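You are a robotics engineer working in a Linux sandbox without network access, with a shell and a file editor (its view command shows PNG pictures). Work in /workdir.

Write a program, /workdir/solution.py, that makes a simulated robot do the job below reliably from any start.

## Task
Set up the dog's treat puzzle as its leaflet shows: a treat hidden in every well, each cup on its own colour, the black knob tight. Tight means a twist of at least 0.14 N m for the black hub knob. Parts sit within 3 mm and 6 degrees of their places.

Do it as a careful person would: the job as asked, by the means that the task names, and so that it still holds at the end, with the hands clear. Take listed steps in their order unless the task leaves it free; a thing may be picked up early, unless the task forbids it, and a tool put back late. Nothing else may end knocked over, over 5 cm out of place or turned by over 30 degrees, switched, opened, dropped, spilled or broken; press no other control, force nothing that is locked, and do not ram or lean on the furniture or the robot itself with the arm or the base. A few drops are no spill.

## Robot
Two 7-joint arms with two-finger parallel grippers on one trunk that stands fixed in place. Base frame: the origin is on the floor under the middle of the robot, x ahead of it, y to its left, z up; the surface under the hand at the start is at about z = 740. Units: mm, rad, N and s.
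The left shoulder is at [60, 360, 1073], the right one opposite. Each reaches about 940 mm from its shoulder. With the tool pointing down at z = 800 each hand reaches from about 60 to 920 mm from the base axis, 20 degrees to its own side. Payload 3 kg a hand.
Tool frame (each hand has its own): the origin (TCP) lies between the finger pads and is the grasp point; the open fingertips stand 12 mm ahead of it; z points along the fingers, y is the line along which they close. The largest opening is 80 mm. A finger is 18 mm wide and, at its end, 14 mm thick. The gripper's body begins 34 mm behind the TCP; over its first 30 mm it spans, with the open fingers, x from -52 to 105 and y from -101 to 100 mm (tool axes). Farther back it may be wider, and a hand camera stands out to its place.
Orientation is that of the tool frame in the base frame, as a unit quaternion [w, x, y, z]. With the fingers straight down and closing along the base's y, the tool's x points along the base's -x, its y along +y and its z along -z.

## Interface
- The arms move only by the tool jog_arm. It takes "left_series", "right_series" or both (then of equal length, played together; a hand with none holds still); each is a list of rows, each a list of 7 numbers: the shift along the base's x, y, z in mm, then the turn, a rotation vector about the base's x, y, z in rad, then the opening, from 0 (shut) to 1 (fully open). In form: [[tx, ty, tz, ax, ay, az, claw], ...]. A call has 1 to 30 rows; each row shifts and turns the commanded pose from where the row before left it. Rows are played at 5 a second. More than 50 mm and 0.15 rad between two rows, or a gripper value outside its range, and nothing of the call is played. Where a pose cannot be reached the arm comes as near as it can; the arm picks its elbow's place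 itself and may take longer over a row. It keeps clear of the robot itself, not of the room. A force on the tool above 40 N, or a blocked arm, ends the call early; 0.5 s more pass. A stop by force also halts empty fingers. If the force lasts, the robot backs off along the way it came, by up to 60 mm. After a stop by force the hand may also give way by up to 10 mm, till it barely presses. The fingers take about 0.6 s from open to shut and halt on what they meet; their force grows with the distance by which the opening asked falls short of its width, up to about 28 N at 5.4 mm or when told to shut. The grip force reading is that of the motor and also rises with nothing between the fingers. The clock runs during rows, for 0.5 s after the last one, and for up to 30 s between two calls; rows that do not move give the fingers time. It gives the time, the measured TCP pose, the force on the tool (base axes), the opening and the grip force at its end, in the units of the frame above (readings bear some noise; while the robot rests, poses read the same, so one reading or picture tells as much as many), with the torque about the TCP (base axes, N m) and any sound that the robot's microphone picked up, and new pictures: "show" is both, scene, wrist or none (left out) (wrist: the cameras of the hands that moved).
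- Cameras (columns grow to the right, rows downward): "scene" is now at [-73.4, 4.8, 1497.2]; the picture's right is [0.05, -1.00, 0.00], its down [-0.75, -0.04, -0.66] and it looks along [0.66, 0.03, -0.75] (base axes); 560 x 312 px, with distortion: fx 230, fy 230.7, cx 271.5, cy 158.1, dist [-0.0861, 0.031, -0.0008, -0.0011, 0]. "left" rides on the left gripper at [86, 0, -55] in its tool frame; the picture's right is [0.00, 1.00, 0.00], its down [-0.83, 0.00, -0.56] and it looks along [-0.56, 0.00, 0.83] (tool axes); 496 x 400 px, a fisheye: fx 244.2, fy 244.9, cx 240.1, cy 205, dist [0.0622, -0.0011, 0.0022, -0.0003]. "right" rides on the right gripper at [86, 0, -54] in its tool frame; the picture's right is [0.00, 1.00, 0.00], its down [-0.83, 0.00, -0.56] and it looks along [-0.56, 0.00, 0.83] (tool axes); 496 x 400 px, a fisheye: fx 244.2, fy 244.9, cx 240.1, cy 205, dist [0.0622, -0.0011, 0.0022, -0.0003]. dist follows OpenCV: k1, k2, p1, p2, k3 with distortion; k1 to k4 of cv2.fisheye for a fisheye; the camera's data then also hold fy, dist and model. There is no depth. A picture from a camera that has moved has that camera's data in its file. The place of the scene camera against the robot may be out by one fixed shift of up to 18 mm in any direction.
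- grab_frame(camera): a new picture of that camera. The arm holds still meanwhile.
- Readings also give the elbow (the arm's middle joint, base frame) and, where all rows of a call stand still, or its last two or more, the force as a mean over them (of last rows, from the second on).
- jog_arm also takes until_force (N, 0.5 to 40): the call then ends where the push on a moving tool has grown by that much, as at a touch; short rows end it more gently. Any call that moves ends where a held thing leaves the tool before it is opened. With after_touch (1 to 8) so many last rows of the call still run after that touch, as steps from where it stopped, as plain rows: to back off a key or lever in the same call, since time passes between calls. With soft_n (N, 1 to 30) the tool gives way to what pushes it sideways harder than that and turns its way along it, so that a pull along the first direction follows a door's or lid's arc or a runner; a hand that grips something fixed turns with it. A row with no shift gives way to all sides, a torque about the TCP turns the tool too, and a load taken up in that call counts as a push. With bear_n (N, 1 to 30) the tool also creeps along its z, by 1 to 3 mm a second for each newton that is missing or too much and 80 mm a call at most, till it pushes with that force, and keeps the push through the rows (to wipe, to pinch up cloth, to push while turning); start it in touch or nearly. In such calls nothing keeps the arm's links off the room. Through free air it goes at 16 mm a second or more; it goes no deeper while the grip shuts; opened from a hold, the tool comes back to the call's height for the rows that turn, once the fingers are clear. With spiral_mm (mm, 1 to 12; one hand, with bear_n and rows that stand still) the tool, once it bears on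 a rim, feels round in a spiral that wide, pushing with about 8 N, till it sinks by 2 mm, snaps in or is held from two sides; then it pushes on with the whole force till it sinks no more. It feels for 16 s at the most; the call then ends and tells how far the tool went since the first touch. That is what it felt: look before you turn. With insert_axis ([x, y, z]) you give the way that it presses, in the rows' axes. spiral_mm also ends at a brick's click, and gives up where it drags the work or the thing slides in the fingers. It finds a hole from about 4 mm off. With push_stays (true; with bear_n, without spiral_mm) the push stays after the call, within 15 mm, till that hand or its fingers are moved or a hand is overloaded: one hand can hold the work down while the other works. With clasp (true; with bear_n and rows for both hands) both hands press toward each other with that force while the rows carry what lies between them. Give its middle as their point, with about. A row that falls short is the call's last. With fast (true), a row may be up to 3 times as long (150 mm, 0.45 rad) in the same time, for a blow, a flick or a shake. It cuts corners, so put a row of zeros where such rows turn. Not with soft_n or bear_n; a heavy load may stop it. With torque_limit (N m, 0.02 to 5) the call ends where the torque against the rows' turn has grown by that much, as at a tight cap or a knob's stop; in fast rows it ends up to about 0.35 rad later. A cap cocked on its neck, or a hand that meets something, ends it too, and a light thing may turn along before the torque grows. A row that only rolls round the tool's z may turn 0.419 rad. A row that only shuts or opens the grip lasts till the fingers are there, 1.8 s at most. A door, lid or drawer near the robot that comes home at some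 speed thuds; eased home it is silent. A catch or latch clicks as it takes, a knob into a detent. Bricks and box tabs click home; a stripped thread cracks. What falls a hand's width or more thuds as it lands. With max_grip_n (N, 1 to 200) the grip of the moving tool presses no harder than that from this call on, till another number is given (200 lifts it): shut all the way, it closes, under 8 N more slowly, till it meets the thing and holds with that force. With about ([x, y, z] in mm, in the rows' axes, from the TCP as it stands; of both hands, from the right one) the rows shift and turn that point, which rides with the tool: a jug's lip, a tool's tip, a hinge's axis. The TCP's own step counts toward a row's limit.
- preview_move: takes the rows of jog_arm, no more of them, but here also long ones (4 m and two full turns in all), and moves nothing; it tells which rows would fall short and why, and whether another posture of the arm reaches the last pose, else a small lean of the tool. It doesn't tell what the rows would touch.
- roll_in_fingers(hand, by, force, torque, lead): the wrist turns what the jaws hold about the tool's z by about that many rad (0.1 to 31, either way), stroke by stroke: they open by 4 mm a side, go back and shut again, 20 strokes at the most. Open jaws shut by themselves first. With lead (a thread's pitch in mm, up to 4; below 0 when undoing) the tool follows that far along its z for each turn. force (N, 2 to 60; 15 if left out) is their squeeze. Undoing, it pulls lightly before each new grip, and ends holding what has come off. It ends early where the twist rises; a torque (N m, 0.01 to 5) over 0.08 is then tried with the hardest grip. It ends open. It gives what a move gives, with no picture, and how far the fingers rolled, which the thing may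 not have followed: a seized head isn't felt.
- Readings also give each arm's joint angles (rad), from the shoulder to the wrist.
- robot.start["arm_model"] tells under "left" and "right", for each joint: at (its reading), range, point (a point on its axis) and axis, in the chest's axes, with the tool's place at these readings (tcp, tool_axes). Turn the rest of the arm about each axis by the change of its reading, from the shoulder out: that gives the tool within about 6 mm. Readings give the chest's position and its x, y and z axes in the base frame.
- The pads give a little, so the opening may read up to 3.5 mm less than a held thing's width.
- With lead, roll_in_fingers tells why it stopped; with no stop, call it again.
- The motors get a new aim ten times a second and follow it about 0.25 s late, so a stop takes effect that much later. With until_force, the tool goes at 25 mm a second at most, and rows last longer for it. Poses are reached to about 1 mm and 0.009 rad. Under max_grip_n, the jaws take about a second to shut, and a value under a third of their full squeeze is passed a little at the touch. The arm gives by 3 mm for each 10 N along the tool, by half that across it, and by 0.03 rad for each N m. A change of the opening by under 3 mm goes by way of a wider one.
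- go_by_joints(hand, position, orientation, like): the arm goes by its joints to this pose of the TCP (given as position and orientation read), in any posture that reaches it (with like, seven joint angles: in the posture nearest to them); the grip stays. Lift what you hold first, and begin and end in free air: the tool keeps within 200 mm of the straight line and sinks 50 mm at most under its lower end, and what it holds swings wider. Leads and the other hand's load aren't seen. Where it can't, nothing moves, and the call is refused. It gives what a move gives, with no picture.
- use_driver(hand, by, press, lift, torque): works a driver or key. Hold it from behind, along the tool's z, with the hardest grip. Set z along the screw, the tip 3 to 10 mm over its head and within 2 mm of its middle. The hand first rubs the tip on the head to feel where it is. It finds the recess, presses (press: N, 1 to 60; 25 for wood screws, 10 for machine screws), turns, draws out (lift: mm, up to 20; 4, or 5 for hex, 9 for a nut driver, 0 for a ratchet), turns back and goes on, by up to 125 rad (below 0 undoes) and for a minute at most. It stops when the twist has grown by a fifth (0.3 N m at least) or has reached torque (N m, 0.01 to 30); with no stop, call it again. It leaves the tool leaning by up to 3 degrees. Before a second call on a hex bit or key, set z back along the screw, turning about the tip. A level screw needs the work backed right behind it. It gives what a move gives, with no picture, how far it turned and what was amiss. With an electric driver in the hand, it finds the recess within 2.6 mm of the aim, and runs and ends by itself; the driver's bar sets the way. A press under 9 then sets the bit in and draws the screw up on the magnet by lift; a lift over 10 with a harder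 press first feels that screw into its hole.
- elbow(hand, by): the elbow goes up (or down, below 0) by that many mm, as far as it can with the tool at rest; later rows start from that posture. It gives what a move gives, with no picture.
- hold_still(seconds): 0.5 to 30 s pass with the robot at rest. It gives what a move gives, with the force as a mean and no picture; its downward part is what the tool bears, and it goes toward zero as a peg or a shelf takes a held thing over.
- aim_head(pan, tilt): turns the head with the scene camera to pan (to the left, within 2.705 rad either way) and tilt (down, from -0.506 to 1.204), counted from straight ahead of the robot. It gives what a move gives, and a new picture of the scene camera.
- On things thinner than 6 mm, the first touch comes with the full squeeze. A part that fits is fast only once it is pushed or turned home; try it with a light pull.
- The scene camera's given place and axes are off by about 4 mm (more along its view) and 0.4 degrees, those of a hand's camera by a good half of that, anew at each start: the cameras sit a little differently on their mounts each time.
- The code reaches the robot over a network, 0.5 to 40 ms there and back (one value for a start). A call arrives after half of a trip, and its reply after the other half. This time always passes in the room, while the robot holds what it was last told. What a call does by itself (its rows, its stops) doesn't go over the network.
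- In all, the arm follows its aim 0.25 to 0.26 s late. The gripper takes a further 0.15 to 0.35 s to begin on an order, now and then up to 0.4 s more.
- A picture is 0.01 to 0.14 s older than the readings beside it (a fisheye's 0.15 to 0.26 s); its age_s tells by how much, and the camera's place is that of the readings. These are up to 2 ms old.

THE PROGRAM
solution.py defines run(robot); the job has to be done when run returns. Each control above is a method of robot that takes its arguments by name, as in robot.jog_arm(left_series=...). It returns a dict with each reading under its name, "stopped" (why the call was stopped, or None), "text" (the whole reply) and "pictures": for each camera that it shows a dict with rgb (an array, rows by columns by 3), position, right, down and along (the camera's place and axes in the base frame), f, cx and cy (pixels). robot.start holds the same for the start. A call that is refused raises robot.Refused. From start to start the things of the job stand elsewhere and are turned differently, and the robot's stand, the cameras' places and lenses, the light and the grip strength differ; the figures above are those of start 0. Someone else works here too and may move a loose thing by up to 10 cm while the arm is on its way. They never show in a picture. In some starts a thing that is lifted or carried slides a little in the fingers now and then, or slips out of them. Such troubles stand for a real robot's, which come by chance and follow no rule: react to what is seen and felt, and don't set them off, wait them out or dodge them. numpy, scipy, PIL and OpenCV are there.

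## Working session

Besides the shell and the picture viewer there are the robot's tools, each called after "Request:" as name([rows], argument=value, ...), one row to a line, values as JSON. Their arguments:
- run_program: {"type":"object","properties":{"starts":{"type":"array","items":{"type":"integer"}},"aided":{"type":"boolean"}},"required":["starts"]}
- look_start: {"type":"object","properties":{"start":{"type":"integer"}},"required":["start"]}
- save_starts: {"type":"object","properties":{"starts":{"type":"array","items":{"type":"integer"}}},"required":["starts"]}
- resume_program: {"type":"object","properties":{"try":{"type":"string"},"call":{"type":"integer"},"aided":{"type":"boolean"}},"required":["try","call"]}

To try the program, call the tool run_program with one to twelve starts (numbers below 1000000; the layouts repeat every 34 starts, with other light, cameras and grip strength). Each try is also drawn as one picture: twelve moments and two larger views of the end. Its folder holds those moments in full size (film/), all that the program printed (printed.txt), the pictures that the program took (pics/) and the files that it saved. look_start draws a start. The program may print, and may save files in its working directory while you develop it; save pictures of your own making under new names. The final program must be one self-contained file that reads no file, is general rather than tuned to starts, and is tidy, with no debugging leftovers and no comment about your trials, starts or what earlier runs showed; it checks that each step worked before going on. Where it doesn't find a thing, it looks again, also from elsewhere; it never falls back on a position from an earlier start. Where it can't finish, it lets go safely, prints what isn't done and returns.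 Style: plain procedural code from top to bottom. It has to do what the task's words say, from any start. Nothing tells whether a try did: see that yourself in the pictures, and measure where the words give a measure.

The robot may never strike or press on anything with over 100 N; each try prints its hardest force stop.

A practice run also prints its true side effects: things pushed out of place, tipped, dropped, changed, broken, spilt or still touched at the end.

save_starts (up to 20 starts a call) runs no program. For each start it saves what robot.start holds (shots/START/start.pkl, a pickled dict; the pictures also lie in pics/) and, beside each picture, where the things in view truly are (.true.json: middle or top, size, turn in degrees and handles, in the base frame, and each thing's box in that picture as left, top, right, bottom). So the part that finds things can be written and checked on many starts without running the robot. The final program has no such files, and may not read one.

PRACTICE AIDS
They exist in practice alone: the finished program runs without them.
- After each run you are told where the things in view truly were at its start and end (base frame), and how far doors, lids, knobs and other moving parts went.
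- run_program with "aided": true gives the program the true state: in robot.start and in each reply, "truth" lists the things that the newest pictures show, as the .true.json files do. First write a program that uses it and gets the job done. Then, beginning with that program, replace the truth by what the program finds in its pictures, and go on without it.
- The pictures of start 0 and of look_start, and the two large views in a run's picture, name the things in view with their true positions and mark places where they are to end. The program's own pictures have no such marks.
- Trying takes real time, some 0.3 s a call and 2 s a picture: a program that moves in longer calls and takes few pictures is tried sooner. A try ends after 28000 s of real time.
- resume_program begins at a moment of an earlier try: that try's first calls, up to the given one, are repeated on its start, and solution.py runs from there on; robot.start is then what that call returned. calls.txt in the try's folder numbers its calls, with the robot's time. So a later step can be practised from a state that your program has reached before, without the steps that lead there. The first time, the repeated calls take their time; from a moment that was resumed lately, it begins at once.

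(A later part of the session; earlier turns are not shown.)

```bash
cd /workdir; cat src/f_survey.py src/g_plan.py
```

```text
# ---------------------------------------------------------------- the base and the survey

# Views of the base: the wrist's turn in degrees, the tool's lean, the distance, where in the picture.
BASE_VIEWS = ((45, 0, 260, 0.45), (100, 0, 190, 0.6), (20, 0.4, 210, 0.4), (-20, 0, 180, 0.5), (-80, 0, 190, 0.6),
              (-130, 0.3, 200, 0.5))
# Places over a hand's half of the table, for the first survey and for the next.
TABLE_VIEWS = ((30, 200), (-140, 200), (-310, 200)), ((-20, 310), (-30, 70), (-220, 50), (-240, 310))


def base_from_above(picture):
    """The rough pose of the base: the blue patch of its size on a map of the deck's plane."""
    cell, corner = 3, np.array([250, -600, 775])
    cells = corner + cell * np.stack([*np.mgrid[:270, :400], np.zeros((270, 400))], -1)
    if picture['model'] == 'fisheye':
        pixels = project(picture, cells)
    else:
        lens = np.array([[picture['f'], 0, picture['cx']], [0, picture['fy'], picture['cy']], [0, 0, 1]])
        q = to_local(given_pose(picture), cells).reshape(-1, 3)
        pixels = cv2.projectPoints(q, np.zeros(3), np.zeros(3), lens, np.array(picture['dist']))[0].reshape(270, 400, 2)
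    rgb = cv2.remap(picture['rgb'], pixels.astype(np.float32), None, cv2.INTER_LINEAR).astype(float) + 8
    blue = (rgb[..., 2] > 1.6 * rgb[..., 0]) & (rgb[..., 1] > rgb[..., 0]) & (rgb[..., 2] > 1.15 * rgb[..., 1])
    blue = cv2.morphologyEx(blue.astype(np.uint8), cv2.MORPH_OPEN, np.ones((2, 2)))
    blue = cv2.morphologyEx(blue, cv2.MORPH_CLOSE, np.ones((7, 7)))
    for outline in cv2.findContours(blue, cv2.RETR_EXTERNAL, cv2.CHAIN_APPROX_SIMPLE)[0]:
        middle, sides, angle = cv2.minAreaRect(outline[:, 0, ::-1].astype(np.float32) * cell)
        if abs(min(sides) - 205) < 30 and abs(max(sides) - 252) < 30:
            return corner + [*middle, 0], turn(Z * wrap(angle * DEG, np.pi / 2))
    return None


def find_base(pictures):
    """The rough pose of the base, from these pictures or else from new ones of the head's camera."""
    for picture in pictures:
        pose = base_from_above(dict(picture, pose=given_pose(picture)))
        if pose:
            return pose
    for pan, tilt in ((0, 0.85), (0.3, 0.7), (-0.3, 0.7), (0, 1.1), (0, 0.55)):
        pose = base_from_above(S['robot'].aim_head(pan=pan, tilt=tilt)['pictures']['scene'])
        if pose:
            return pose
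    raise Stuck('the base is not to be seen')


def views_of_base(hand, views=BASE_VIEWS):
    poses = [view_pose(hand, S['base'][0], span, wrist * SIDE[hand] * DEG, lean, (-aim, 0, 1))
             for wrist, lean, span, aim in views]
    return [picture for picture in (look_from(hand, pose) for pose in poses) if picture]


def views_of_table(hand, count):
    """Pictures of a hand's half of the table; count tells how many surveys there have been."""
    corner, pictures = to_world(S['bench'], [170, 330 * SIDE[hand], -20]), []
    for _ in range(2):
        pictures += filter(None, [look_at(hand, corner, pictures, 230 - 30 * (count % 3))])
    for x, y in TABLE_VIEWS[count % 2]:
        pictures += filter(None, [look_from(hand, (to_world(S['bench'], [x, y * SIDE[hand], 200]), DOWN))])
    return pictures


def fit_mount(pictures, height_spread):
    """Fit the base's pose and a camera's mounting together."""
    spread = [20, 20, height_spread, FIXED, FIXED, 0.1]
    rough = fit(pictures, BASE_MARKS, S['base'], spread, (12, 8, 5))[0]
    pose, shares, mount = fit(pictures, BASE_MARKS, rough, spread, (8, 5, 3, 2, 2), mount_spread=[3] * 3 + [0.006] * 3)
    if shares.mean() < 0.5:
        raise Stuck("the base's outline doesn't fit the pictures")
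    return pose, mount


def touch_deck(hand):
    """The height of the deck, felt with shut fingers on a bare spot."""
    spot = to_world(S['base'], [-35, 45 * SIDE[hand], 20]), S['base'][1] @ DOWN
    if not travel(hand, spot, 0) or nudge(hand, -16 * Z, 0.8, until_force=2):
        raise Stuck('the deck is not where the pictures show it')
    height = tool(hand)[0][2] - 12
    nudge(hand, 20 * Z)
    return height


def get_bearings():
    """Find the base, calibrate both hand cameras on it and find the parts."""
    S['bench'] = S['base'] = find_base([S['reading']['pictures'][name] for name in ('left', 'right', 'scene')])
    hands = sorted(HANDS, key=lambda hand: SIDE[hand] * S['base'][0][1])
    S['working'], of_base, of_table = hands[1], {}, {}
    for hand in hands:
        of_base[hand] = views_of_base(hand)
        S['bench'] = S['base'] = fit_mount(of_base[hand], 8)[0]
        of_table[hand] = views_of_table(hand, 0)
    S['base'] = np.array([*S['base'][0][:2], touch_deck(hands[1])]), S['base'][1]
    for hand in hands:
        S['base'], S['mount'][hand] = fit_mount(of_base[hand] + of_table[hand][-3:-1], FIXED)
        for picture in of_table[hand]:
            picture['pose'] = compose(picture['pose'], S['mount'][hand])
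    S['bench'] = S['base']
    update(of_table['left'] + of_table['right'], S['bench'][0], np.inf)


def move_base(pose):
    """Note the base's new pose; the parts that are set go with it."""
    for part in S['parts']:
        if part['set']:
            part['pose'] = compose(pose, compose(inverse(S['base']), part['pose']))
    S['base'] = pose


def follow_base(pictures, reaches=(5, 3, 2, 2)):
    """Correct the pose of the base, which stands loose. Returns whether it is about where it was."""
    views = []
    for picture in pictures:
        held = S['held'][picture['hand']]
        things = S['parts'] + ([dict(kind=held[0], pose=compose(picture['tool'], held[1]))] if held else [])
        views.append(dict(picture, hidden=silhouette(picture, solids_of(things), 3)))
    pose, shares, _ = fit(views, BASE_MARKS, S['base'], [reaches[0]] * 2 + [FIXED] * 3 + [reaches[0] / 300], reaches)
    if shares.mean() > 0.4:
        move_base(pose)
    return shares.mean() > 0.4


def loose(kind):
    return [part for part in S['parts'] if part['kind'] == kind and not part['set']]


def wanted(kind):
    """How many parts of a kind are not yet set."""
    return COUNT[kind] - sum(part['kind'] == kind and part['set'] for part in S['parts'])


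def forget(part):
    S['parts'] = [other for other in S['parts'] if other is not part]


def update(pictures, middle, radius):
    """Bring what is known of the loose parts round a point up to date."""
    found = find_parts(pictures, middle, radius, [kind for kind in SHAPE if wanted(kind)])
    for part in [part for part in S['parts'] if not part['set']]:
        at = part['pose'][0]
        views = [picture for picture in pictures if in_view(picture, at, WIDTH[part['kind']] / 2)
                 and norm(picture['pose'][0] - at) < 400]
        if (gap(at[None], boxed(solids_of(found) + leaflet())) < 5
                or len(views) > 1 and filled(part['kind'], views, part['pose']) < 0.2):
            forget(part)
    for part in found:
        if len(loose(part['kind'])) < wanted(part['kind']) or part['score'] > 1.65:
            S['parts'].append(part)


def survey():
    """Look over the whole table again."""
    S['surveys'] += 1
    hands = sorted(HANDS, key=lambda hand: hand != S['working'])
    update([picture for hand in hands for picture in views_of_table(hand, S['surveys'])], S['bench'][0], np.inf)


def nearest_hand(point):
    """The hand to look at a point with."""
    return min(HANDS, key=lambda hand: norm(point - shoulder(hand)) - 60 * (hand == S['working']))


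def two_views(hand, point, span=170):
    pictures = []
    for _ in range(2):
        pictures += filter(None, [look_at(hand, point, pictures, span)])
    return pictures


def inspect(hand, part):
    """Measure a part and its neighbours from two sides. Returns the part as it is now, and the pictures."""
    point, pictures = part['pose'][0], two_views(hand, part['pose'][0])
    for _ in range(3):
        update(pictures[-2:], point, 125)
        there = [other for other in loose(part['kind']) if norm(other['pose'][0] - point) < 20]
        if not there:
            return None, pictures
        if there[0]['sure'] and there[0] is not part:
            return there[0], pictures[-2:]
        pictures += filter(None, [look_at(hand, point, pictures)])
    forget(there[0])
    return None, pictures


# ---------------------------------------------------------------- planning grips

# For each kind: the height on its axis at which the pads hold it; the most that the tool may be pitched against it
# when it is set in, and the slant from which it rights itself (degrees); the heights above its place at which it
# may be let go; how far above its place it can first touch.
HANDLING = dict(treat=(6, 30, 30, (9.5, 12, 14, 16.5, 18.5, 20.5, 23, 25), 23), cover=(5, 30, 8, [0], 8),
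                peg=(10.5, 60, 0, (0, 3, 6), 14), wheel=(4, 30, 8, [0], 33), knob=(1, 0, 15, [0], 5),
                **dict.fromkeys(RING_AT, (5, 45, 10, (0, 3), 8)))
PADS_AT, PITCH, SLANT, LET_GO, ENTRY = ({kind: row[k] for kind, row in HANDLING.items()} for k in range(5))
SPINS = np.arange(24) * 15 * DEG


def way_in(R):
    """The direction in which the open fingers come down past a part."""
    way = R[:, 1] * R[2, 1] - Z
    return way / norm(way)


def grip_width(kind, hold):
    """The width of a part along the line on which the fingers close."""
    return round(np.ptp(to_world(hold, SHAPE[kind][min(1, len(SHAPE[kind]) - 1)][0])[:, 1]))


def strain(hand, pose):
    """How awkward a pose is for the arm."""
    spare, wrist = spare_reach(hand, pose), wrist_turn(hand, pose)
    if spare < 4 or abs(wrist) > WRIST_RANGE or pose[1][2, 2] > -0.45:
        return np.inf
    return 0.12 * wrist ** 2 + np.arccos(min(1, -pose[1][2, 2])) + 0.03 * max(0, 30 - spare)


def surroundings(without=None):
    """What the fingers may come close to, and what they must keep well off."""
    others = [part for part in S['parts'] if part is not without]
    return boxed(ground()), boxed(solids_of(others) + leaflet() + [(S['bench'], SIDE_WALL)])


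def crowding(pose, opening, around):
    """How tight it is for the hand on its way down to a pose: 0 with room to spare, inf if it would touch."""
    fingers, body = np.split(to_world(pose, hand_points(opening)), [len(finger_points(opening))])
    if gap(fingers, around[0]) < 1.3 or gap(body, around[0]) < 6:
        return np.inf
    room = 12
    for back in (0, 20, 45, 75):
        shift = way_in(pose[1]) * back
        room = min(room, gap(fingers - shift, around[1]), gap(body - shift, around[1]) - 4)
        if room < 3:
            return np.inf
    return 0.08 * (12 - room)


def cheapest(options, extra, enough):
    """The least cost and its result; options begin with a cost, extra(option) gives a further cost and a result."""
    found = [(np.inf, None)]
    for option in sorted(options, key=lambda option: option[0]):
        if option[0] >= min(cost for cost, _ in found) - 0.05 or len(found) > enough:
            break
        cost, result = extra(option)
        if cost < np.inf:
            found.append((option[0] + cost, result))
    return min(found, key=lambda entry: entry[0])


def best_release(hand, kind, hold, goal, slants, around):
    """The cost of the best way to set a held part down at goal, and the part's pose as it is let go.

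    On a spare spot the part may be let go at one of the slants; for its own place, slants is None.
    """
    options, heights = [], [0] if slants else LET_GO[kind]
    for spin in (0, np.pi) if kind in ORIENTED and not slants else SPINS:
        for slant in slants or [0]:
            R = goal[1] @ turn(Z * spin) @ turn(hold[1][1] * slant * DEG)
            rise = -corners_of(kind, (np.zeros(3), R))[:, 2].min() - HEIGHT[kind] / 2 if slant else 0
            pose = goal[0] + Z * rise, R
            options.append((strain(hand, compose(pose, inverse(hold))) + 4 * abs(wrap(slant, 90)) * DEG, pose))

    def extra(option):
        for height in heights:
            pose = shifted(option[1], Z * height)
            cost = crowding(compose(pose, inverse(hold)), grip_width(kind, hold) + 10, around)
            if cost < np.inf:
                return cost + 0.15 * (height - heights[0]), pose
        return np.inf, None

    return cheapest(options, extra, 12)


def grips(part, most_pitch, skews):
    """Ways to grip a part: a cost, the tool's pose, and the part's pose in the tool once the fingers have shut.

    The tool may be spun about the part's axis and pitched about the line on which the fingers close. It may also be
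    skew to the part, which then turns into line as the fingers shut.
    """
    kind, pose = part['kind'], part['pose']
    lying = tilt_of(pose) > 60 * DEG
    point = to_world(pose, Z * PADS_AT[kind] * (kind == 'peg' or not lying))
    for spin in SPINS[::6] if kind == 'cover' else SPINS:
        for pitch in [pitch for pitch in np.arange(-150, 151, 7.5) if abs(pitch) <= most_pitch]:
            R = pose[1] @ turn(Z * spin) @ DOWN @ turn(Y * pitch * DEG)
            if R[2, 2] > -0.45 or abs(R[2, 1]) > (0.3 if lying else 0.62):
                continue
            way = way_in(R)
            depth = 6 * R[:, 2] @ way + 9 * abs(R[:, 0] @ way)
            for lift, aside in ((0, 0), (0, 3), (0, -3), (2.5, 0), (5, 0)):
                offset = -6 * R[:, 2] - lift * way + aside * np.cross(way, R[:, 1])
                cost = 1.5 * abs(pitch) * DEG + 0.25 * lift + 0.1 * abs(aside) + 1.5 * (kind == 'cover') * np.sin(spin) ** 2
                for skew in skews if depth - lift > 5 else ():
                    askew = turn(np.cross(pose[1][:, 2], R[:, 1]) * skew * DEG * (2 if lying else 1))
                    yield (cost + 5 * abs(skew) * DEG, (point + askew @ offset, askew @ R),
                           compose(inverse((point + offset, R)), pose))


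def best_grip(part, most_pitch, skews, around, barred, sequel):
    """The plan of the best grip, or None; sequel(hand, hold) gives the cost of what follows, and where that is."""
    kind, own, sequels = part['kind'], boxed(solids_of([part])), {}

    def extra(option):
        _, hand, grip, hold = option
        key = hand, *np.round(hold[0]), *np.round(hold[1][:, 2], 2), *np.round(hold[1][1] * (kind in ORIENTED), 2)
        if sequels.get(key, [0])[0] == np.inf or any(
                hand == plan['hand'] and norm(turn_vector(grip[1] @ plan['grip'][1].T)) < 0.3 for plan in barred):
            return np.inf, None
        for play in (18, 10):
            opening = min(80, grip_width(kind, hold) + play)
            cost = crowding(grip, opening, around) + 0.05 * (18 - play)
            if cost < np.inf and gap(to_world(grip, hand_points(opening)), own) > 1.3:
                if key not in sequels:
                    sequels[key] = sequel(hand, hold)
                return cost + sequels[key][0], dict(hand=hand, grip=grip, hold=hold, opening=opening, relay=sequels[key][1])
        return np.inf, None

    return cheapest([(cost + strain(hand, grip) + 0.25 * (hand != S['working']), hand, grip, hold)
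                     for cost, grip, hold in grips(part, most_pitch, skews) for hand in HANDS], extra, 30)[1]


def direct_plan(part, goal, around, barred=()):
    """A plan that takes a part straight to its place."""
    return best_grip(part, PITCH[part['kind']], [0], around, barred,
                     lambda hand, hold: (best_release(hand, part['kind'], hold, goal, None, around)[0], None))


def spare_spots(kind, start, goal, around):
    """Bare, level spots from which an upright part can be taken straight to its place, the nearest first."""
    beside = boxed([(S['base'], BODY)] + [(S['bench'], piece) for piece in HOLDERS])
    rim = lathe([(max(WIDTH[kind], np.ptp(SHAPE[kind][0][0][:, 0])) / 2 + 14, 0)])[0]
    spots = []
    for point in to_world(S['bench'], grid([-320, -280, -240, -160, -90, -20], np.arange(-320, 321, 40), [0])):
        pose = np.array([*point[:2], floor_at(point) + HEIGHT[kind] / 2]), np.eye(3)
        room = min(gap(pose[0] + rim, beside), gap(pose[0] + rim, around[1]))
        if np.ptp(floor_at(pose[0] + rim)) == 0 and pose[0][2] < S['base'][0][2] and room > 15:
            spots.append((norm(pose[0] - start) + norm(pose[0] - goal[0]) - 5 * room, pose))
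    spots = [pose for _, pose in sorted(spots, key=lambda spot: spot[0])]
    good = (pose for pose in spots[:30] if direct_plan(dict(kind=kind, pose=pose), goal, around))
    return [pose for _, pose in zip(range(4), good)]


def best_relay(hand, kind, hold, spots, slants, around):
    """The cost of putting a held part down on the best of the spots, and that spot with the slants."""
    return cheapest([(0.15 * k, spot) for k, spot in enumerate(spots)],
                    lambda option: (best_release(hand, kind, hold, option[1], slants, around)[0], (option[1], slants)), 2)


def upright_slants(kind):
    return sorted({SLANT[kind] * share for share in (-1, -0.5, 0, 0.5, 1)})


def make_plan(part, goal, barred=()):
    """Hand, grip and opening for a part, and where to put it down if it must be gripped anew; or None."""
    kind, around = part['kind'], surroundings(part)
    plan = direct_plan(part, goal, around, barred)
    spots = [] if plan else spare_spots(kind, part['pose'][0], goal, around)
    for skews in ([0], [-12, -6, 6, 12]):
        for slants in [upright_slants(kind)] + ([[-90, 90]] if tilt_of(part['pose']) > 60 * DEG else []):
            plan = plan or best_grip(part, 150, skews, around, barred,
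                                     lambda hand, hold: best_relay(hand, kind, hold, spots, slants, around))
    return plan
```

```bash
cd /workdir; cat src/h_handle.py src/i_steps.py src/z_dev.py; cat devlib.py rl.py
```

```text
# ---------------------------------------------------------------- picking up and setting down

def settle(hand, pose, tolerance=0.6):
    """Correct the last bit of the tool's error. Returns whether it touched nothing."""
    for _ in range(5):
        here = tool(hand)
        if norm(pose[0] - here[0]) < tolerance:
            break
        nearer = here[0] + 0.8 * (pose[0] - here[0]), turn(0.6 * turn_vector(pose[1] @ here[1].T)) @ here[1]
        if not play(hand, [here, nearer], rest=1, until_force=4):
            return False
    return True


def holding(hand):
    kind, hold = S['held'][hand]
    return S['reading'][hand + '_grip_width'] > 0.5 * grip_width(kind, hold)


def let_go(hand):
    """Open the fingers a little and draw them up from the part."""
    set_opening(hand, min(80, S['reading'][hand + '_grip_width'] + 12))
    S['held'][hand] = None
    nudge(hand, -45 * way_in(tool(hand)[1]), 12)


def still_there(hand, part, pictures):
    """The part's pose, made finer with a picture from just over it; None if it has been moved."""
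    kind, pictures = part['kind'], pictures + [look(hand)]
    spread = [2, 2, 0.5, FIXED, FIXED, 0.03 if kind in ORIENTED else FIXED]
    pose, shares, _ = fit(pictures, MARKS[kind], part['pose'], spread, (4, 3, 2))
    there = shares[-1] > 0.35 and filled(kind, pictures[-1:], pose) > 0.5 and norm(pose[0] - part['pose'][0]) < 4
    return pose if there else None


def pick(part, plan, pictures):
    """Grip a part as planned and lift it. Returns whether the hand holds it."""
    hand, kind, way = plan['hand'], part['kind'], way_in(plan['grip'][1])
    if not travel(hand, shifted(plan['grip'], -way * (HEIGHT[kind] / 2 + 28)), plan['opening']):
        return False
    pose = still_there(hand, part, pictures)
    if pose is None:
        return False
    grip = compose(pose, compose(inverse(part['pose']), plan['grip']))
    over = shifted(grip, -way * (HEIGHT[kind] / 2 + 11 - PADS_AT[kind]))
    if move(hand, over, 5, until_force=4) and settle(hand, over, 1) and move(hand, grip, 3, until_force=3):
        settle(hand, grip, 0.8)
    if norm(tool(hand)[0] - grip[0]) < 3:
        miss = to_local(grip, tool(hand)[0]) * [1, 0, 1]
        width = set_opening(hand, 0)
        if -7 < width - grip_width(kind, plan['hold']) < 3:
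            forget(part)
            S['held'][hand] = kind, shifted(plan['hold'], -miss)
            nudge(hand, 20 * Z, 7)
            return True
    set_opening(hand, plan['opening'])
    nudge(hand, -45 * way, 12)
    return False


def check_hold(picture):
    """Measure how the part sits in the fingers, in which it may have slid. Returns whether it could be seen."""
    hand = picture['hand']
    kind, hold = S['held'][hand]
    pose, axes = compose(picture['tool'], hold), picture['tool'][1]
    kept, shares, _ = fit([picture], MARKS[kind], pose, [0.6, 0.6, 0.6, 0.01, 0.02, 0.01], (3, 2, 2), axes)
    tries = [fit([picture], MARKS[kind], shifted(pose, -Z * sag), [1.5, 0.6, 5, 0.01, 0.1, 0.01], (9, 6, 4, 2, 2), axes)
             for sag in (0, 5, 10)]
    slid, better, _ = max(tries, key=lambda found: found[1][0])
    S['held'][hand] = kind, compose(inverse(picture['tool']), slid if better[0] > shares[0] + 0.12 else kept)
    return max(shares[0], better[0]) > 0.3


def look_for_lost(hand, kind):
    """Find a part that has slipped out of the fingers."""
    under = tool(hand)[0]
    S['held'][hand] = None
    under[2] = floor_at(under)
    update(two_views(hand, under, 230), under, 220)


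def carry(hand, release):
    """Carry the held part to over its pose of release and look. Returns whether it is still held."""
    kind, hold = S['held'][hand]
    travel(hand, raised(compose(release, inverse(hold)), moving_points(hand), 47))
    return holding(hand)


def lower(hand, release, entry, force):
    """Lower the held part to its pose of release, gently from where it can first touch. Returns how high it stays."""
    pose = compose(release, inverse(S['held'][hand][1]))
    over = shifted(pose, Z * (entry + 4))
    if move(hand, over, 5, until_force=5) and settle(hand, over):
        nudge(hand, -Z * (tool(hand)[0][2] - pose[0][2] + 1), 1.5, until_force=force)
    return tool(hand)[0][2] - pose[0][2]


def put_aside(hand, spot, slants):
    """Put the held part down on a spare spot."""
    kind, hold = S['held'][hand]
    release = best_release(hand, kind, hold, spot, slants, surroundings())[1]
    if not carry(hand, release):
        return look_for_lost(hand, kind)
    check_hold(look(hand))
    if lower(hand, release, 2, 2) < 0.5:
        nudge(hand, -10 * Z, 1, until_force=2)
    if not holding(hand):
        return look_for_lost(hand, kind)
    let_go(hand)
    S['parts'].append(dict(kind=kind, pose=spot, set=False))


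def put_away(hand, goal):
    """Put down a held part that can't be set in as it is held."""
    kind, hold = S['held'][hand]
    around = surroundings()
    spots = spare_spots(kind, tool(hand)[0], goal, around)
    relay = (best_relay(hand, kind, hold, spots, upright_slants(kind), around)[1]
             or best_relay(hand, kind, hold, spots, [-90, -45, 45, 90], around)[1])
    if not relay:
        raise Stuck(f'there is no spot to put the {NAME[kind]} down')
    put_aside(hand, *relay)


def set_in(hand, place):
    """Bring the held part to its place on the base, without letting go. Returns whether it is there."""
    kind = S['held'][hand][0]
    for attempt in range(4):
        goal = compose(S['base'], place)
        release = best_release(hand, kind, S['held'][hand][1], goal, None, surroundings())[1]
        if release is None or not carry(hand, release):
            break
        picture = look(hand)
        if not check_hold(picture):
            break
        before = S['base']
        follow_base([picture])
        goal, release = compose(S['base'], place), compose(S['base'], compose(inverse(before), release))
        rise = release[0][2] - goal[0][2]
        high = lower(hand, release, max(0, ENTRY[kind] - rise), 4)
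        if high > 2.5 and holding(hand):
            play(hand, [tool(hand)], rest=3, bear_n=5, spiral_mm=4, insert_axis=[0, 0, -1])
            high = tool(hand)[0][2] - compose(release, inverse(S['held'][hand][1]))[0][2]
        if not holding(hand):
            break
        if high < 2.5:
            return True
    if holding(hand):
        put_away(hand, goal)
    else:
        look_for_lost(hand, kind)
    return False


# ---------------------------------------------------------------- the leaflet's steps

NAME = dict(treat='treat', cover='cover', peg='peg', wheel='wheel', knob='knob',
            green='green cup', yellow='yellow cup', red='red cup')
TREAT_TOP = [('treat', [lathe([(10, 6.5)])], 1)]


def on_base(x, y, z):
    return np.array([x, y, z], float), np.eye(3)


def choose(kind, goal):
    """The loose part to take next, and a first plan for it: one that can go straight to its place if there is one."""
    parts = sorted(loose(kind), key=lambda part: norm(part['pose'][0] - goal[0]))
    for planner in (lambda part: direct_plan(part, goal, surroundings(part)), lambda part: make_plan(part, goal)):
        for part in parts:
            plan = planner(part)
            if plan:
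                return part, plan['hand']
    return (parts[0], nearest_hand(parts[0]['pose'][0])) if parts else (None, None)


def bring(kind, place):
    """Fetch a part and bring it to its place. Returns the hand that still holds it there."""
    barred = []
    for attempt in range(12):
        goal = compose(S['base'], place)
        if not loose(kind):
            survey()
        part, hand = choose(kind, goal)
        part, pictures = inspect(hand, part) if part else (None, None)
        plan = part and make_plan(part, goal, barred)
        while plan and not can_follow(plan['hand'], route(plan['hand'], plan['grip'])):
            barred.append(plan)
            plan = make_plan(part, goal, barred)
        if not plan or not pick(part, plan, pictures):
            continue
        if plan['relay']:
            put_aside(plan['hand'], *plan['relay'])
        elif set_in(plan['hand'], place):
            return plan['hand']
    raise Stuck(f'no {NAME[kind]} could be brought to its place')


def seen_at(hand, kind, place):
    """The pose, on the base, of the part at this place, from two pictures; None if none is there."""
    goal = compose(S['base'], place)
    pictures = two_views(hand, goal[0], 150)
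    follow_base(pictures)
    goal = compose(S['base'], place)
    views = [dict(picture, hidden=silhouette(picture, solids_of([p for p in S['parts'] if p['set'] and norm(p['pose'][0] - goal[0]) > 5 and p['pose'][0][2] > goal[0][2]])
                                             + [(S['base'], rail) for rail in RAILS if kind == 'cover'], 2)) for picture in pictures]
    marks = TREAT_TOP if kind == 'treat' else MARKS[kind]
    pose, shares, _ = fit(views, marks, goal, [4, 4, 4, 0.03, 0.03, 0.15 if kind in ORIENTED else FIXED], (7, 5, 3, 2, 2))
    return compose(inverse(S['base']), pose) if shares.mean() > 0.3 else None


def note_set(kind, place):
    S['parts'].append(dict(kind=kind, pose=compose(S['base'], place), set=True))


def set_part(kind, place):
    hand = bring(kind, place)
    let_go(hand)
    seen_at(hand, kind, place)
    note_set(kind, place)


def set_cover(y):
    hand = bring('cover', on_base(-50, y, 15))
    let_go(hand)
    behind = compose(S['base'], (np.array([-80.0, y, 27]), DOWN))
    travel(hand, shifted(behind, 30 * Z), 0)
    move(hand, behind, 5, until_force=3)
    settle(hand, behind)
    move(hand, compose(S['base'], (np.array([22.0, y, 27]), DOWN)), 5, until_force=3)
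    nudge(hand, S['base'][1] @ X * 12, 0.8, until_force=2)
    nudge(hand, -6 * X)
    seen_at(hand, 'cover', on_base(50, y, 15))
    note_set('cover', on_base(50, y, 15))


def set_knob():
    hand = bring('knob', on_base(0, 0, 38))
    for _ in range(4):
        S['reading'] = S['robot'].roll_in_fingers(hand=hand, by=31, force=20, torque=0.2, lead=1.2)
        if S['reading']['stopped']:
            break
    S['held'][hand] = None
    S['opening'][hand] = 44
    nudge(hand, 40 * Z, 12)
    seen_at(hand, 'knob', on_base(0, 0, 29.5))
    note_set('knob', on_base(0, 0, 29.5))
    seen_at(hand, 'wheel', on_base(0, 0, 11))


def steps():
    return ([(set_part, 'treat', on_base(*at, -8)) for at in WELLS] + [(set_cover, y) for y in (TRACK_Y, -TRACK_Y)]
            + [(set_part, 'peg', on_base(*at, 8)) for at in PEG_HOLES] + [(set_part, 'wheel', on_base(0, 0, 11)), (set_knob,)]
            + [(set_part, kind, on_base(*at, 18)) for kind, at in RING_AT.items()])


def run(robot):
    S.update(robot=robot, reading=robot.start, working=None, parts=[], surveys=0, wood={},
             opening=dict.fromkeys(HANDS, 80), held=dict.fromkeys(HANDS),
             mount=dict.fromkeys(HANDS, (np.zeros(3), np.eye(3))))
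    get_bearings()
    for step, *arguments in steps():
        step(*arguments)
    park(S['working'])


# ================= development only
import pickle, time, traceback
np.set_printoptions(precision=1, suppress=True, linewidth=200)
_F = open('log.txt', 'w'); _PICS = []; _D = dict(depth=0, calls=0, truth=None, t=0)
def log(*a):
    _F.write(f"{_D['t']:6.1f} #{_D['calls']} " + ' ' * _D['depth'] + ' '.join(map(str, a)) + '\n'); _F.flush()
def _kind(name):
    w = name.split(); return w[0] if w[-1] == 'cup' else w[-1]
def _rel(p): return np.asarray(p) - (S['bench'][0] if 'bench' in S else 0)
def _true(kind, p):
    T = [t for t in _D['truth'] or [] if kind in t['name'] and 'centre' in t]
    if not T: return ''
    t = min(T, key=lambda t: norm(np.array(t['centre']) - p))
    return f"err{p - np.array(t['centre'])} t{t['tilt']} y{t['yaw']}"
def _show(v):
    if isinstance(v, tuple) and len(v) == 2 and isinstance(v[1], np.ndarray) and v[1].shape == (3, 3):
        R = v[1] @ DOWN if v[1][2, 2] < -0.3 else v[1]; l, y = lean_and_yaw(R)
        return f"({_rel(v[0]) if norm(v[0]) > 400 else v[0]} l{norm(l) / DEG:.0f} y{y / DEG:.1f})"
        if 'rgb' in v: return 'pic'
        if 'kind' in v: return f"{v['kind']}{_show(v['pose'])} s{v.get('score', 0):.2f} {_true(v['kind'], v['pose'][0])}"
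        return '{' + ' '.join(f'{k}:{_show(x)}' for k, x in v.items()) + '}'
    if isinstance(v, (list, tuple)): return '[' + ' '.join(map(_show, v)) + ']'
    if isinstance(v, float): return f'{v:.1f}'
    return str(v)
class _Robot:
    def __init__(self, robot): self.robot = robot; self.start = robot.start; self.Refused = robot.Refused
    def __getattr__(self, name):
        def call(**kw):
            _D['calls'] += 1
            try: r = getattr(self.robot, name)(**kw)
            except self.Refused as e: log('REFUSED', name, e); raise
            _D['t'] = r.get('time', _D['t'])
            if r.get('truth'): _D['truth'] = r['truth']['things'] if isinstance(r['truth'], dict) else r['truth']
            known = ('time', 'left_', 'right_', 'chest', 'head', 'left j', 'right j')
            text = ' / '.join(l for l in r['text'].split('\n') if not l.startswith(known))
            h = kw.get('hand') or ('left' if 'left_series' in kw else 'right')
            if name == 'preview_move':
                if 'fall short' in text: log('PREVIEW', text[:300])
            elif name != 'grab_frame' and (r.get('stopped') or name != 'jog_arm' or 'bear_n' in kw or 'sound' in text or 'short' in text):
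                if 'changed by as much' in text: text = 'TOUCH ' + text.split('as the tool got')[-1]
                log('>', name, {k: v for k, v in kw.items() if 'series' not in k}, _rel(r[h + '_position']), 'F', r[h + '_ft_force'], 'T', r[h + '_wrist_torque'], 'w', r[h + '_grip_width'], '|', r.get('stopped') and 'STOP', text[:420])
            return r
        return call
def _wrap(name, after=None, before=False):
    f = globals()[name]
    def g(*a, **k):
        if before: log(name, *[_show(x) for x in a])
        _D['depth'] += 1
        try: r = f(*a, **k)
        finally: _D['depth'] -= 1
        note = after(r, *a, **k) if after else _show(r)
        if note is not None: log(name, '->', note)
        return r
    globals()[name] = g
def _pic(r, hand):
    _PICS.append(dict(call=_D['calls'], truth=_D['truth'], base=S['base'], bench=S['bench'], held=S['held'][hand], mount=S['mount'][hand], wood=dict(S['wood']),
                      parts=[dict(p) for p in S['parts']], **{k: v for k, v in r.items() if k not in ('rgb', 'free', 'colour', 'light', 'cues')}))
_fit = fit
def fit(*a, **k):
    r = _fit(*a, **k); _D.setdefault('shares', []).append(r[1]); del _D['shares'][:-4]; return r
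def _q(n=1): return ' '.join(str(np.round(q * 100).astype(int)) for q in _D['shares'][-n:])
_wrap('look', _pic)
_wrap('fit_mount', lambda r, p, s: f"{r[0][0]} yaw {lean_and_yaw(r[0][1])[1] / DEG:.2f} mount {r[1][0]} {turn_vector(r[1][1]) / DEG} {_q()}")
_wrap('touch_deck'); _wrap('survey', before=True); _wrap('look_for_lost', before=True); _wrap('put_away', before=True); _wrap('put_aside', lambda *a: None, before=True)
_wrap('update', lambda r, p, m, radius: '\n        '.join([''] + [_show(q) for q in S['parts'] if not q['set']]) if radius > 200 else None)
_wrap('inspect', lambda r, h, p: h + ' ' + (_show(r[0]) if r[0] else 'GONE ' + _show(p)))
_wrap('make_plan', lambda r, *a: r and f"{r['hand']} {_show(r['grip'])} o{r['opening']} {_show(r['relay'])}" or 'NONE')
_wrap('still_there', lambda r, h, p, _: f"{r[0] - p['pose'][0]} {_true(p['kind'], r[0])} {_q()}" if r else 'MOVED ' + _q())
_wrap('pick', lambda r, p, plan, _: f"{r} w{S['reading'][plan['hand'] + '_grip_width']} {_show(S['held'][plan['hand']])}")
_wrap('check_hold', lambda r, p: f"{r} {_show(S['held'][p['hand']][1])} pitch{np.arcsin(S['held'][p['hand']][1][1][0, 2]) / DEG:.1f} {_true(S['held'][p['hand']][0], compose(p['tool'], S['held'][p['hand']][1])[0])} {_q(4)}")
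_wrap('follow_base', lambda r, p, *a: f"{r} {S['base'][0]} y{lean_and_yaw(S['base'][1])[1] / DEG:.2f} {_q()} {_true('base', S['base'][0])}")
_wrap('settle', lambda r, h, p, *a: f"{r} {tool(h)[0] - p[0]}" if not r or norm(tool(h)[0] - p[0]) > 1.2 else None)
_wrap('lower', lambda r, h, rel, *a: f"{r:.1f} {_show(rel)} xy{(compose(tool(h), S['held'][h][1])[0] - rel[0])[:2]}")
_wrap('travel', lambda r, h, e, *a: None if r else f"FAILED {h} {_show(e)} {_show(tool(h))} {S['reading'][h + '_joint angles']}")
_wrap('seen_at', lambda r, h, k, p: f"{k} {r and r[0] - p[0]} {r and _show(r)} {_q()} true-goal {_true(k, compose(S['base'], p)[0])}")
_wrap('bring', before=True)
_run = run
def run(robot):
    t0 = time.time()
    try: _run(_Robot(robot))
    except Exception: log(traceback.format_exc()); print(traceback.format_exc()[-600:])
    log('real', time.time() - t0, 'cpu', time.process_time()); pickle.dump(_PICS, open('log.pkl', 'wb'))
import numpy as np, cv2, json, pickle, glob, sys
def source(extra=()):
    return ''.join(open(f).read() for f in sorted(glob.glob('/workdir/src/[a-y]_*.py'))+list(extra))
def loadsol():
    import types
    m=types.ModuleType('sol'); open('/tmp/sol_dev.py','w').write(source()); exec(compile(source(),'/tmp/sol_dev.py','exec'),m.__dict__); return m
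if __name__=='__main__':
    open('/workdir/solution.py','w').write(source(sys.argv[1:]))
from t5 import *
from PIL import Image
def load(run):
    L={}
    F=sorted((f for f in glob.glob(f'runs/{run}/pics/*.png') if '/000_' not in f and 'scene' not in f),key=lambda f:int(f.split('/')[-1].split('_')[0]))
    for p,f in zip(pickle.load(open(f'runs/{run}/log.pkl','rb')),F):
        p['file']=f; L[p['call']]=p
    return L
def pic(p):
    q=dict(p); q['rgb']=np.array(Image.open(p['file']).convert('RGB')); s.S.update(base=p['base'],bench=p['bench'],wood=dict(p['wood']),parts=[dict(x) for x in p['parts']],held={p['hand']:p['held']})
    return s.prepare(q)
def before(L,call,n): return [pic(L[c]) for c in sorted(c for c in L if c<=call)[-n:]]
def show(p,marks,pose,size=300,z=2):
    c=s.project(p,pose[0]); A=np.array([[z,0,size/2-c[0]*z],[0,z,size/2-c[1]*z]],float)
    im=cv2.warpAffine(p['rgb'],A,(size,size),flags=cv2.INTER_CUBIC)
    for k,sh,sg in marks:
        _,px,nn=s.outline(p,pose,sh,p.get('hidden'))
        if not len(px): continue
        o,w=s.edges(p,k,px,nn*sg,2)
        for q,a,b in zip(px,o,w): cv2.circle(im,tuple(int(v) for v in (q*z+A[:,2]).round()),1,(0,255,0) if b>.6 and abs(a)<1.2 else (255,0,255) if b>.6 else (0,200,255),-1)
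    return im
```

```bash
cd /workdir; ls runs; ls runs/012* | head -50; ls start0/pics; cat lay.py truthlib.py t11.py t14.py; sed -n 1,40p t5.py
```

```text
003_start4
004_start0
005_start0
006_start0
007_start0
008_start0
009_start0
009_start34
010_start101
010_start69
010_start77
010_start82
011_start100
011_start70
011_start73
011_start75
011_start83
011_start90
011_start95
011_start96
012_start0
012_start17
012_start20
runs/012_start0:
calls.txt
film
film.png
log.pkl
log.txt
pics
printed.txt
solution.py

runs/012_start17:
calls.txt
film
film.png
log.pkl
log.txt
pics
printed.txt
solution.py

runs/012_start20:
calls.txt
film
film.png
log.pkl
log.txt
pics
printed.txt
solution.py
000_left.json
000_left.png
000_right.json
000_right.png
000_scene.json
000_scene.png
from truthlib import *
import numpy as np
def base(i):
    if i%34==15: return np.array([705.,102.])
    T=truth(i)
    for t in T:
        if 'base' in t['name']: return np.array(t['centre'][:2])
    w=[t for t in T if 'wheel' in t['name']]
    return np.array(w[0]['centre'][:2])-[55,250] if w else None
if __name__=='__main__':
  for i in range(34):
    T=truth(i); b=base(i); s=f"{i} n={len(T)} b={b} "
    for t in T:
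        c=np.array(t['centre']); r=c[:2]-b
        d=np.hypot(c[0]-60,c[1]+360*(1 if r[1]<0 else -1))
        if r[0]>90 or t['tilt']>3 or d>760: s+=f"| {t['name'].split()[-1]} {r[0]:.0f},{r[1]:.0f} t{t['tilt']}"+(f" d{d:.0f}" if d>760 else '')
    print(s)
import json,glob,pickle
def truth(i):
    out=[]
    for c in ['scene','right','left']:
        for t in json.load(open(f'/workdir/shots/{i}/pics/000_{c}.true.json'))['things']:
            if not any(o['name']==t['name'] and o.get('centre')==t.get('centre') for o in out): out.append(t)
    return out
from devlib import *; from lay import base; from truthlib import truth
import time, multiprocessing as mp
s=loadsol(); np.set_printoptions(precision=0,suppress=True,linewidth=190); S=s.S
def kind_of(name):
    w=name.split(); return w[0] if w[-1]=='cup' else w[-1]
PL=[('treat',(*w,-8)) for w in s.WELLS]+[('cover',(-45,y,15)) for y in (95,-95)]+[('peg',(*h,8)) for h in s.PEG_HOLES]+[('wheel',(0,0,11)),('knob',(0,0,37))]+[(k,(*v,18)) for k,v in s.RING_AT.items()]
def lean(R): return round(np.degrees(np.arccos(min(1,-R[2,2]))))
def one(i):
    t0=time.time(); rng=np.random.default_rng(i); b=np.r_[base(i),775]; S['bench']=S['base']=(b,np.eye(3)); S['parts']=[]; S['working']='left'; out=[]
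    for t in truth(i):
        k=kind_of(t['name'])
        if k not in s.SHAPE: continue
        c=np.array(t['centre'],float); tl=np.radians(t['tilt']); R=s.turn(s.Z*np.radians(t['yaw']+90)) if k in s.ORIENTED else np.eye(3)
        if tl>.05:
            az=0 if c[0]>b[0] else np.pi
            if k=='peg': az=np.radians(t['yaw']-90)
            R=s.turn(s.turn(s.Z*az)@s.Y*tl)@R
        S['parts'].append(dict(kind=k,pose=s.tidied(k,(c,R)),set=False))
    for k,at in PL:
        goal=s.compose(S['base'],(np.array(at,float),np.eye(3))); part=min(s.loose(k),key=lambda p:np.linalg.norm(p['pose'][0]-goal[0])); msg=''
        for step in range(3):
            plan=s.make_plan(part,goal); c=part['pose'][0]-b
            if not plan: msg+=f' NO PLAN {c} t{np.degrees(s.tilt_of(part["pose"])):.0f}'; break
            hold=plan['hold']; sk=np.degrees(np.arcsin(abs(plan['grip'][1][:,1]@part['pose'][1][:,2]))); others=s.surroundings(part); plan['spot']=plan['relay'] and plan['relay'][0]; h=plan['hand']; S['working']=h
            cost,rel=s.best_release(h,k,hold,*(plan['relay'] or (goal,None)),others); T=s.compose(rel,s.inverse(hold))
            tilt=np.degrees(s.tilt_of(part['pose']))
            if plan['spot'] or lean(T[1])>(23 if k in s.RING_AT else 1) or plan['opening']<s.WIDTH[k]+14:
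                msg+=f" [{h[0]} {c[:2]} t{tilt:.0f} pick{lean(plan['grip'][1])} put{lean(T[1])} sl{np.degrees(s.tilt_of(rel)):.0f}"+(f' sk{sk:.0f}' if sk>1 else '')+(' narrow' if plan['opening']<s.WIDTH[k]+14 else '')+(f" via{(plan['spot'][0]-b)[:2]}]" if plan['spot'] else ']')
            if not plan['spot']: break
            part['pose']=plan['spot'] if s.tilt_of(rel)<1 else s.tidied(k,rel)
        part['set']=True; part['pose']=s.shifted(goal,s.X*95*(k=='cover'))
        if msg: out.append(k+msg)
    return i,b,round(time.time()-t0),out
if __name__=='__main__':
  with mp.Pool(2) as pool:
    for i,b,t,out in pool.imap(one,[int(a) for a in sys.argv[1:]] or range(34)): print(i,b[:2],f'{t}s',*out,sep=' | ',flush=True)
from rl import *
T=[]
L=load('012_start17'); P=before(L,334,3); part=[p for p in s.S['parts'] if p['kind']=='cover' and not p['set']][0]
pose,q,_=s.fit(P,s.MARKS['cover'],part['pose'],[2,2,.5,1e-4,1e-4,.03],(4,3,2)); print(q); T+=[show(p,s.MARKS['cover'],pose,390,3) for p in P]
L=load('012_start0')
for call,k,at in ((448,'peg',(12,-95,5.6)),(417,'peg',(12,95,5.6)),(332,'cover',(50,95,14.6))):
    P=before(L,call,2); pose=s.compose(s.S['base'],s.on_base(*at)); T+=[show(p,s.MARKS[k],pose,390,3) for p in P]
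for call in (433,314,348):
    P=before(L,call,1); k,h=P[0]['held']; T+=[show(P[0],s.MARKS[k],s.compose(P[0]['tool'],h),390,2)]
sheet(T,'view/a.png',4)
from devlib import *; from lay import base
import time, os, camlib as cl, multiprocessing as mp
s=loadsol(); np.set_printoptions(precision=1,suppress=True,linewidth=190)
def kind_of(name):
    w=name.split(); return w[0] if w[-1]=='cup' else w[-1]
def dataset(n):
    L=pickle.load(open(f'data/g{n}.pkl','rb')); b=np.r_[base(n%34),775]; s.S.update(wood={},parts=[]); B=(b,np.eye(3)); s.S['bench']=s.S['base']=B
    M=pickle.load(open(f'data/m{n}.pkl','rb'))
    for p in L: p['pose']=s.compose(p['pose'],M[p['hand']][1])
    return L,M
def crop(p,kind,pose,size=150,z=3):
    c=s.project(p,pose[0]); A=np.array([[z,0,size/2-c[0]*z],[0,z,size/2-c[1]*z]],float)
    im=cv2.warpAffine(p['rgb'],A,(size,size),flags=cv2.INTER_CUBIC)
    for _,sh,_ in s.MARKS[kind]:
        for q in s.outline(p,pose,sh)[1]: cv2.circle(im,tuple(int(v) for v in (q*z+A[:,2]).round()),0,(0,255,255),-1)
    return im
def sheet(T,name,w=12):
    T=T+[T[0]*0]*(-len(T)%w); cl.save(name,np.vstack([np.hstack(T[i:i+w]) for i in range(0,len(T),w)]))
ALL=(69,70,73,75,77,82,83,90,95,96,100,101)
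def one(n):
    E=[]; bad=[]; out=[]
    L,M=dataset(n); C=[p for p in L if p['tag']=='close']; G={}
    for p in C: G.setdefault(id(p['extra']),[]).append(p)
    for P in G.values():
        t=P[0]['extra']; k=kind_of(t['name']); P=P[:2]
        t=min([u for u in P[-1]['truth'] if u['name']==t['name']] or [t],key=lambda u:np.linalg.norm(np.subtract(u['centre'],t['centre']))); c=np.array(t['centre'])
        s.S['bench']=s.S['base']=M[P[0]['hand']][0]
        for p in P: s.prepare(p)
        F=s.find_parts(P,c,30,[k])
        if not F: out.append(f'{n} {k} {c} NOT FOUND'); bad+=[crop(p,k,(c,np.eye(3)),160,2) for p in P]; continue
        f=min(F,key=lambda f:np.linalg.norm(f['pose'][0]-c)); e=f['pose'][0]-c; tl=np.degrees(s.tilt_of(f['pose'])); 
        if k=='treat': tl=min(tl,180-tl)
        dy=s.wrap(np.degrees(s.lean_and_yaw(f['pose'][1])[1])-t['yaw']-90,180) if k in('cover','wheel') else 0
        fill=s.filled(k,P,f['pose'])
        E.append(((k if k not in('red','green') else 'rg',t['tilt']>3),[*e,tl-t['tilt'],dy,f['share'],fill]))
        if np.linalg.norm(e)>2.2 or abs(tl-t['tilt'])>5 or abs(dy)>4 or f['share']<.6 or len(f['views'])<2:
            out.append(f"{n} {k} {c} {e} tilt {t['tilt']} {tl:.0f} dy {dy:.0f} q {f['share']:.2f} {fill:.2f} {len(f['views'])}"); bad+=[crop(p,k,f['pose'],160,2) for p in P]
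        for p in P:
            for q in ('colour','light','cues'): del p[q]
    return E,bad,out
```

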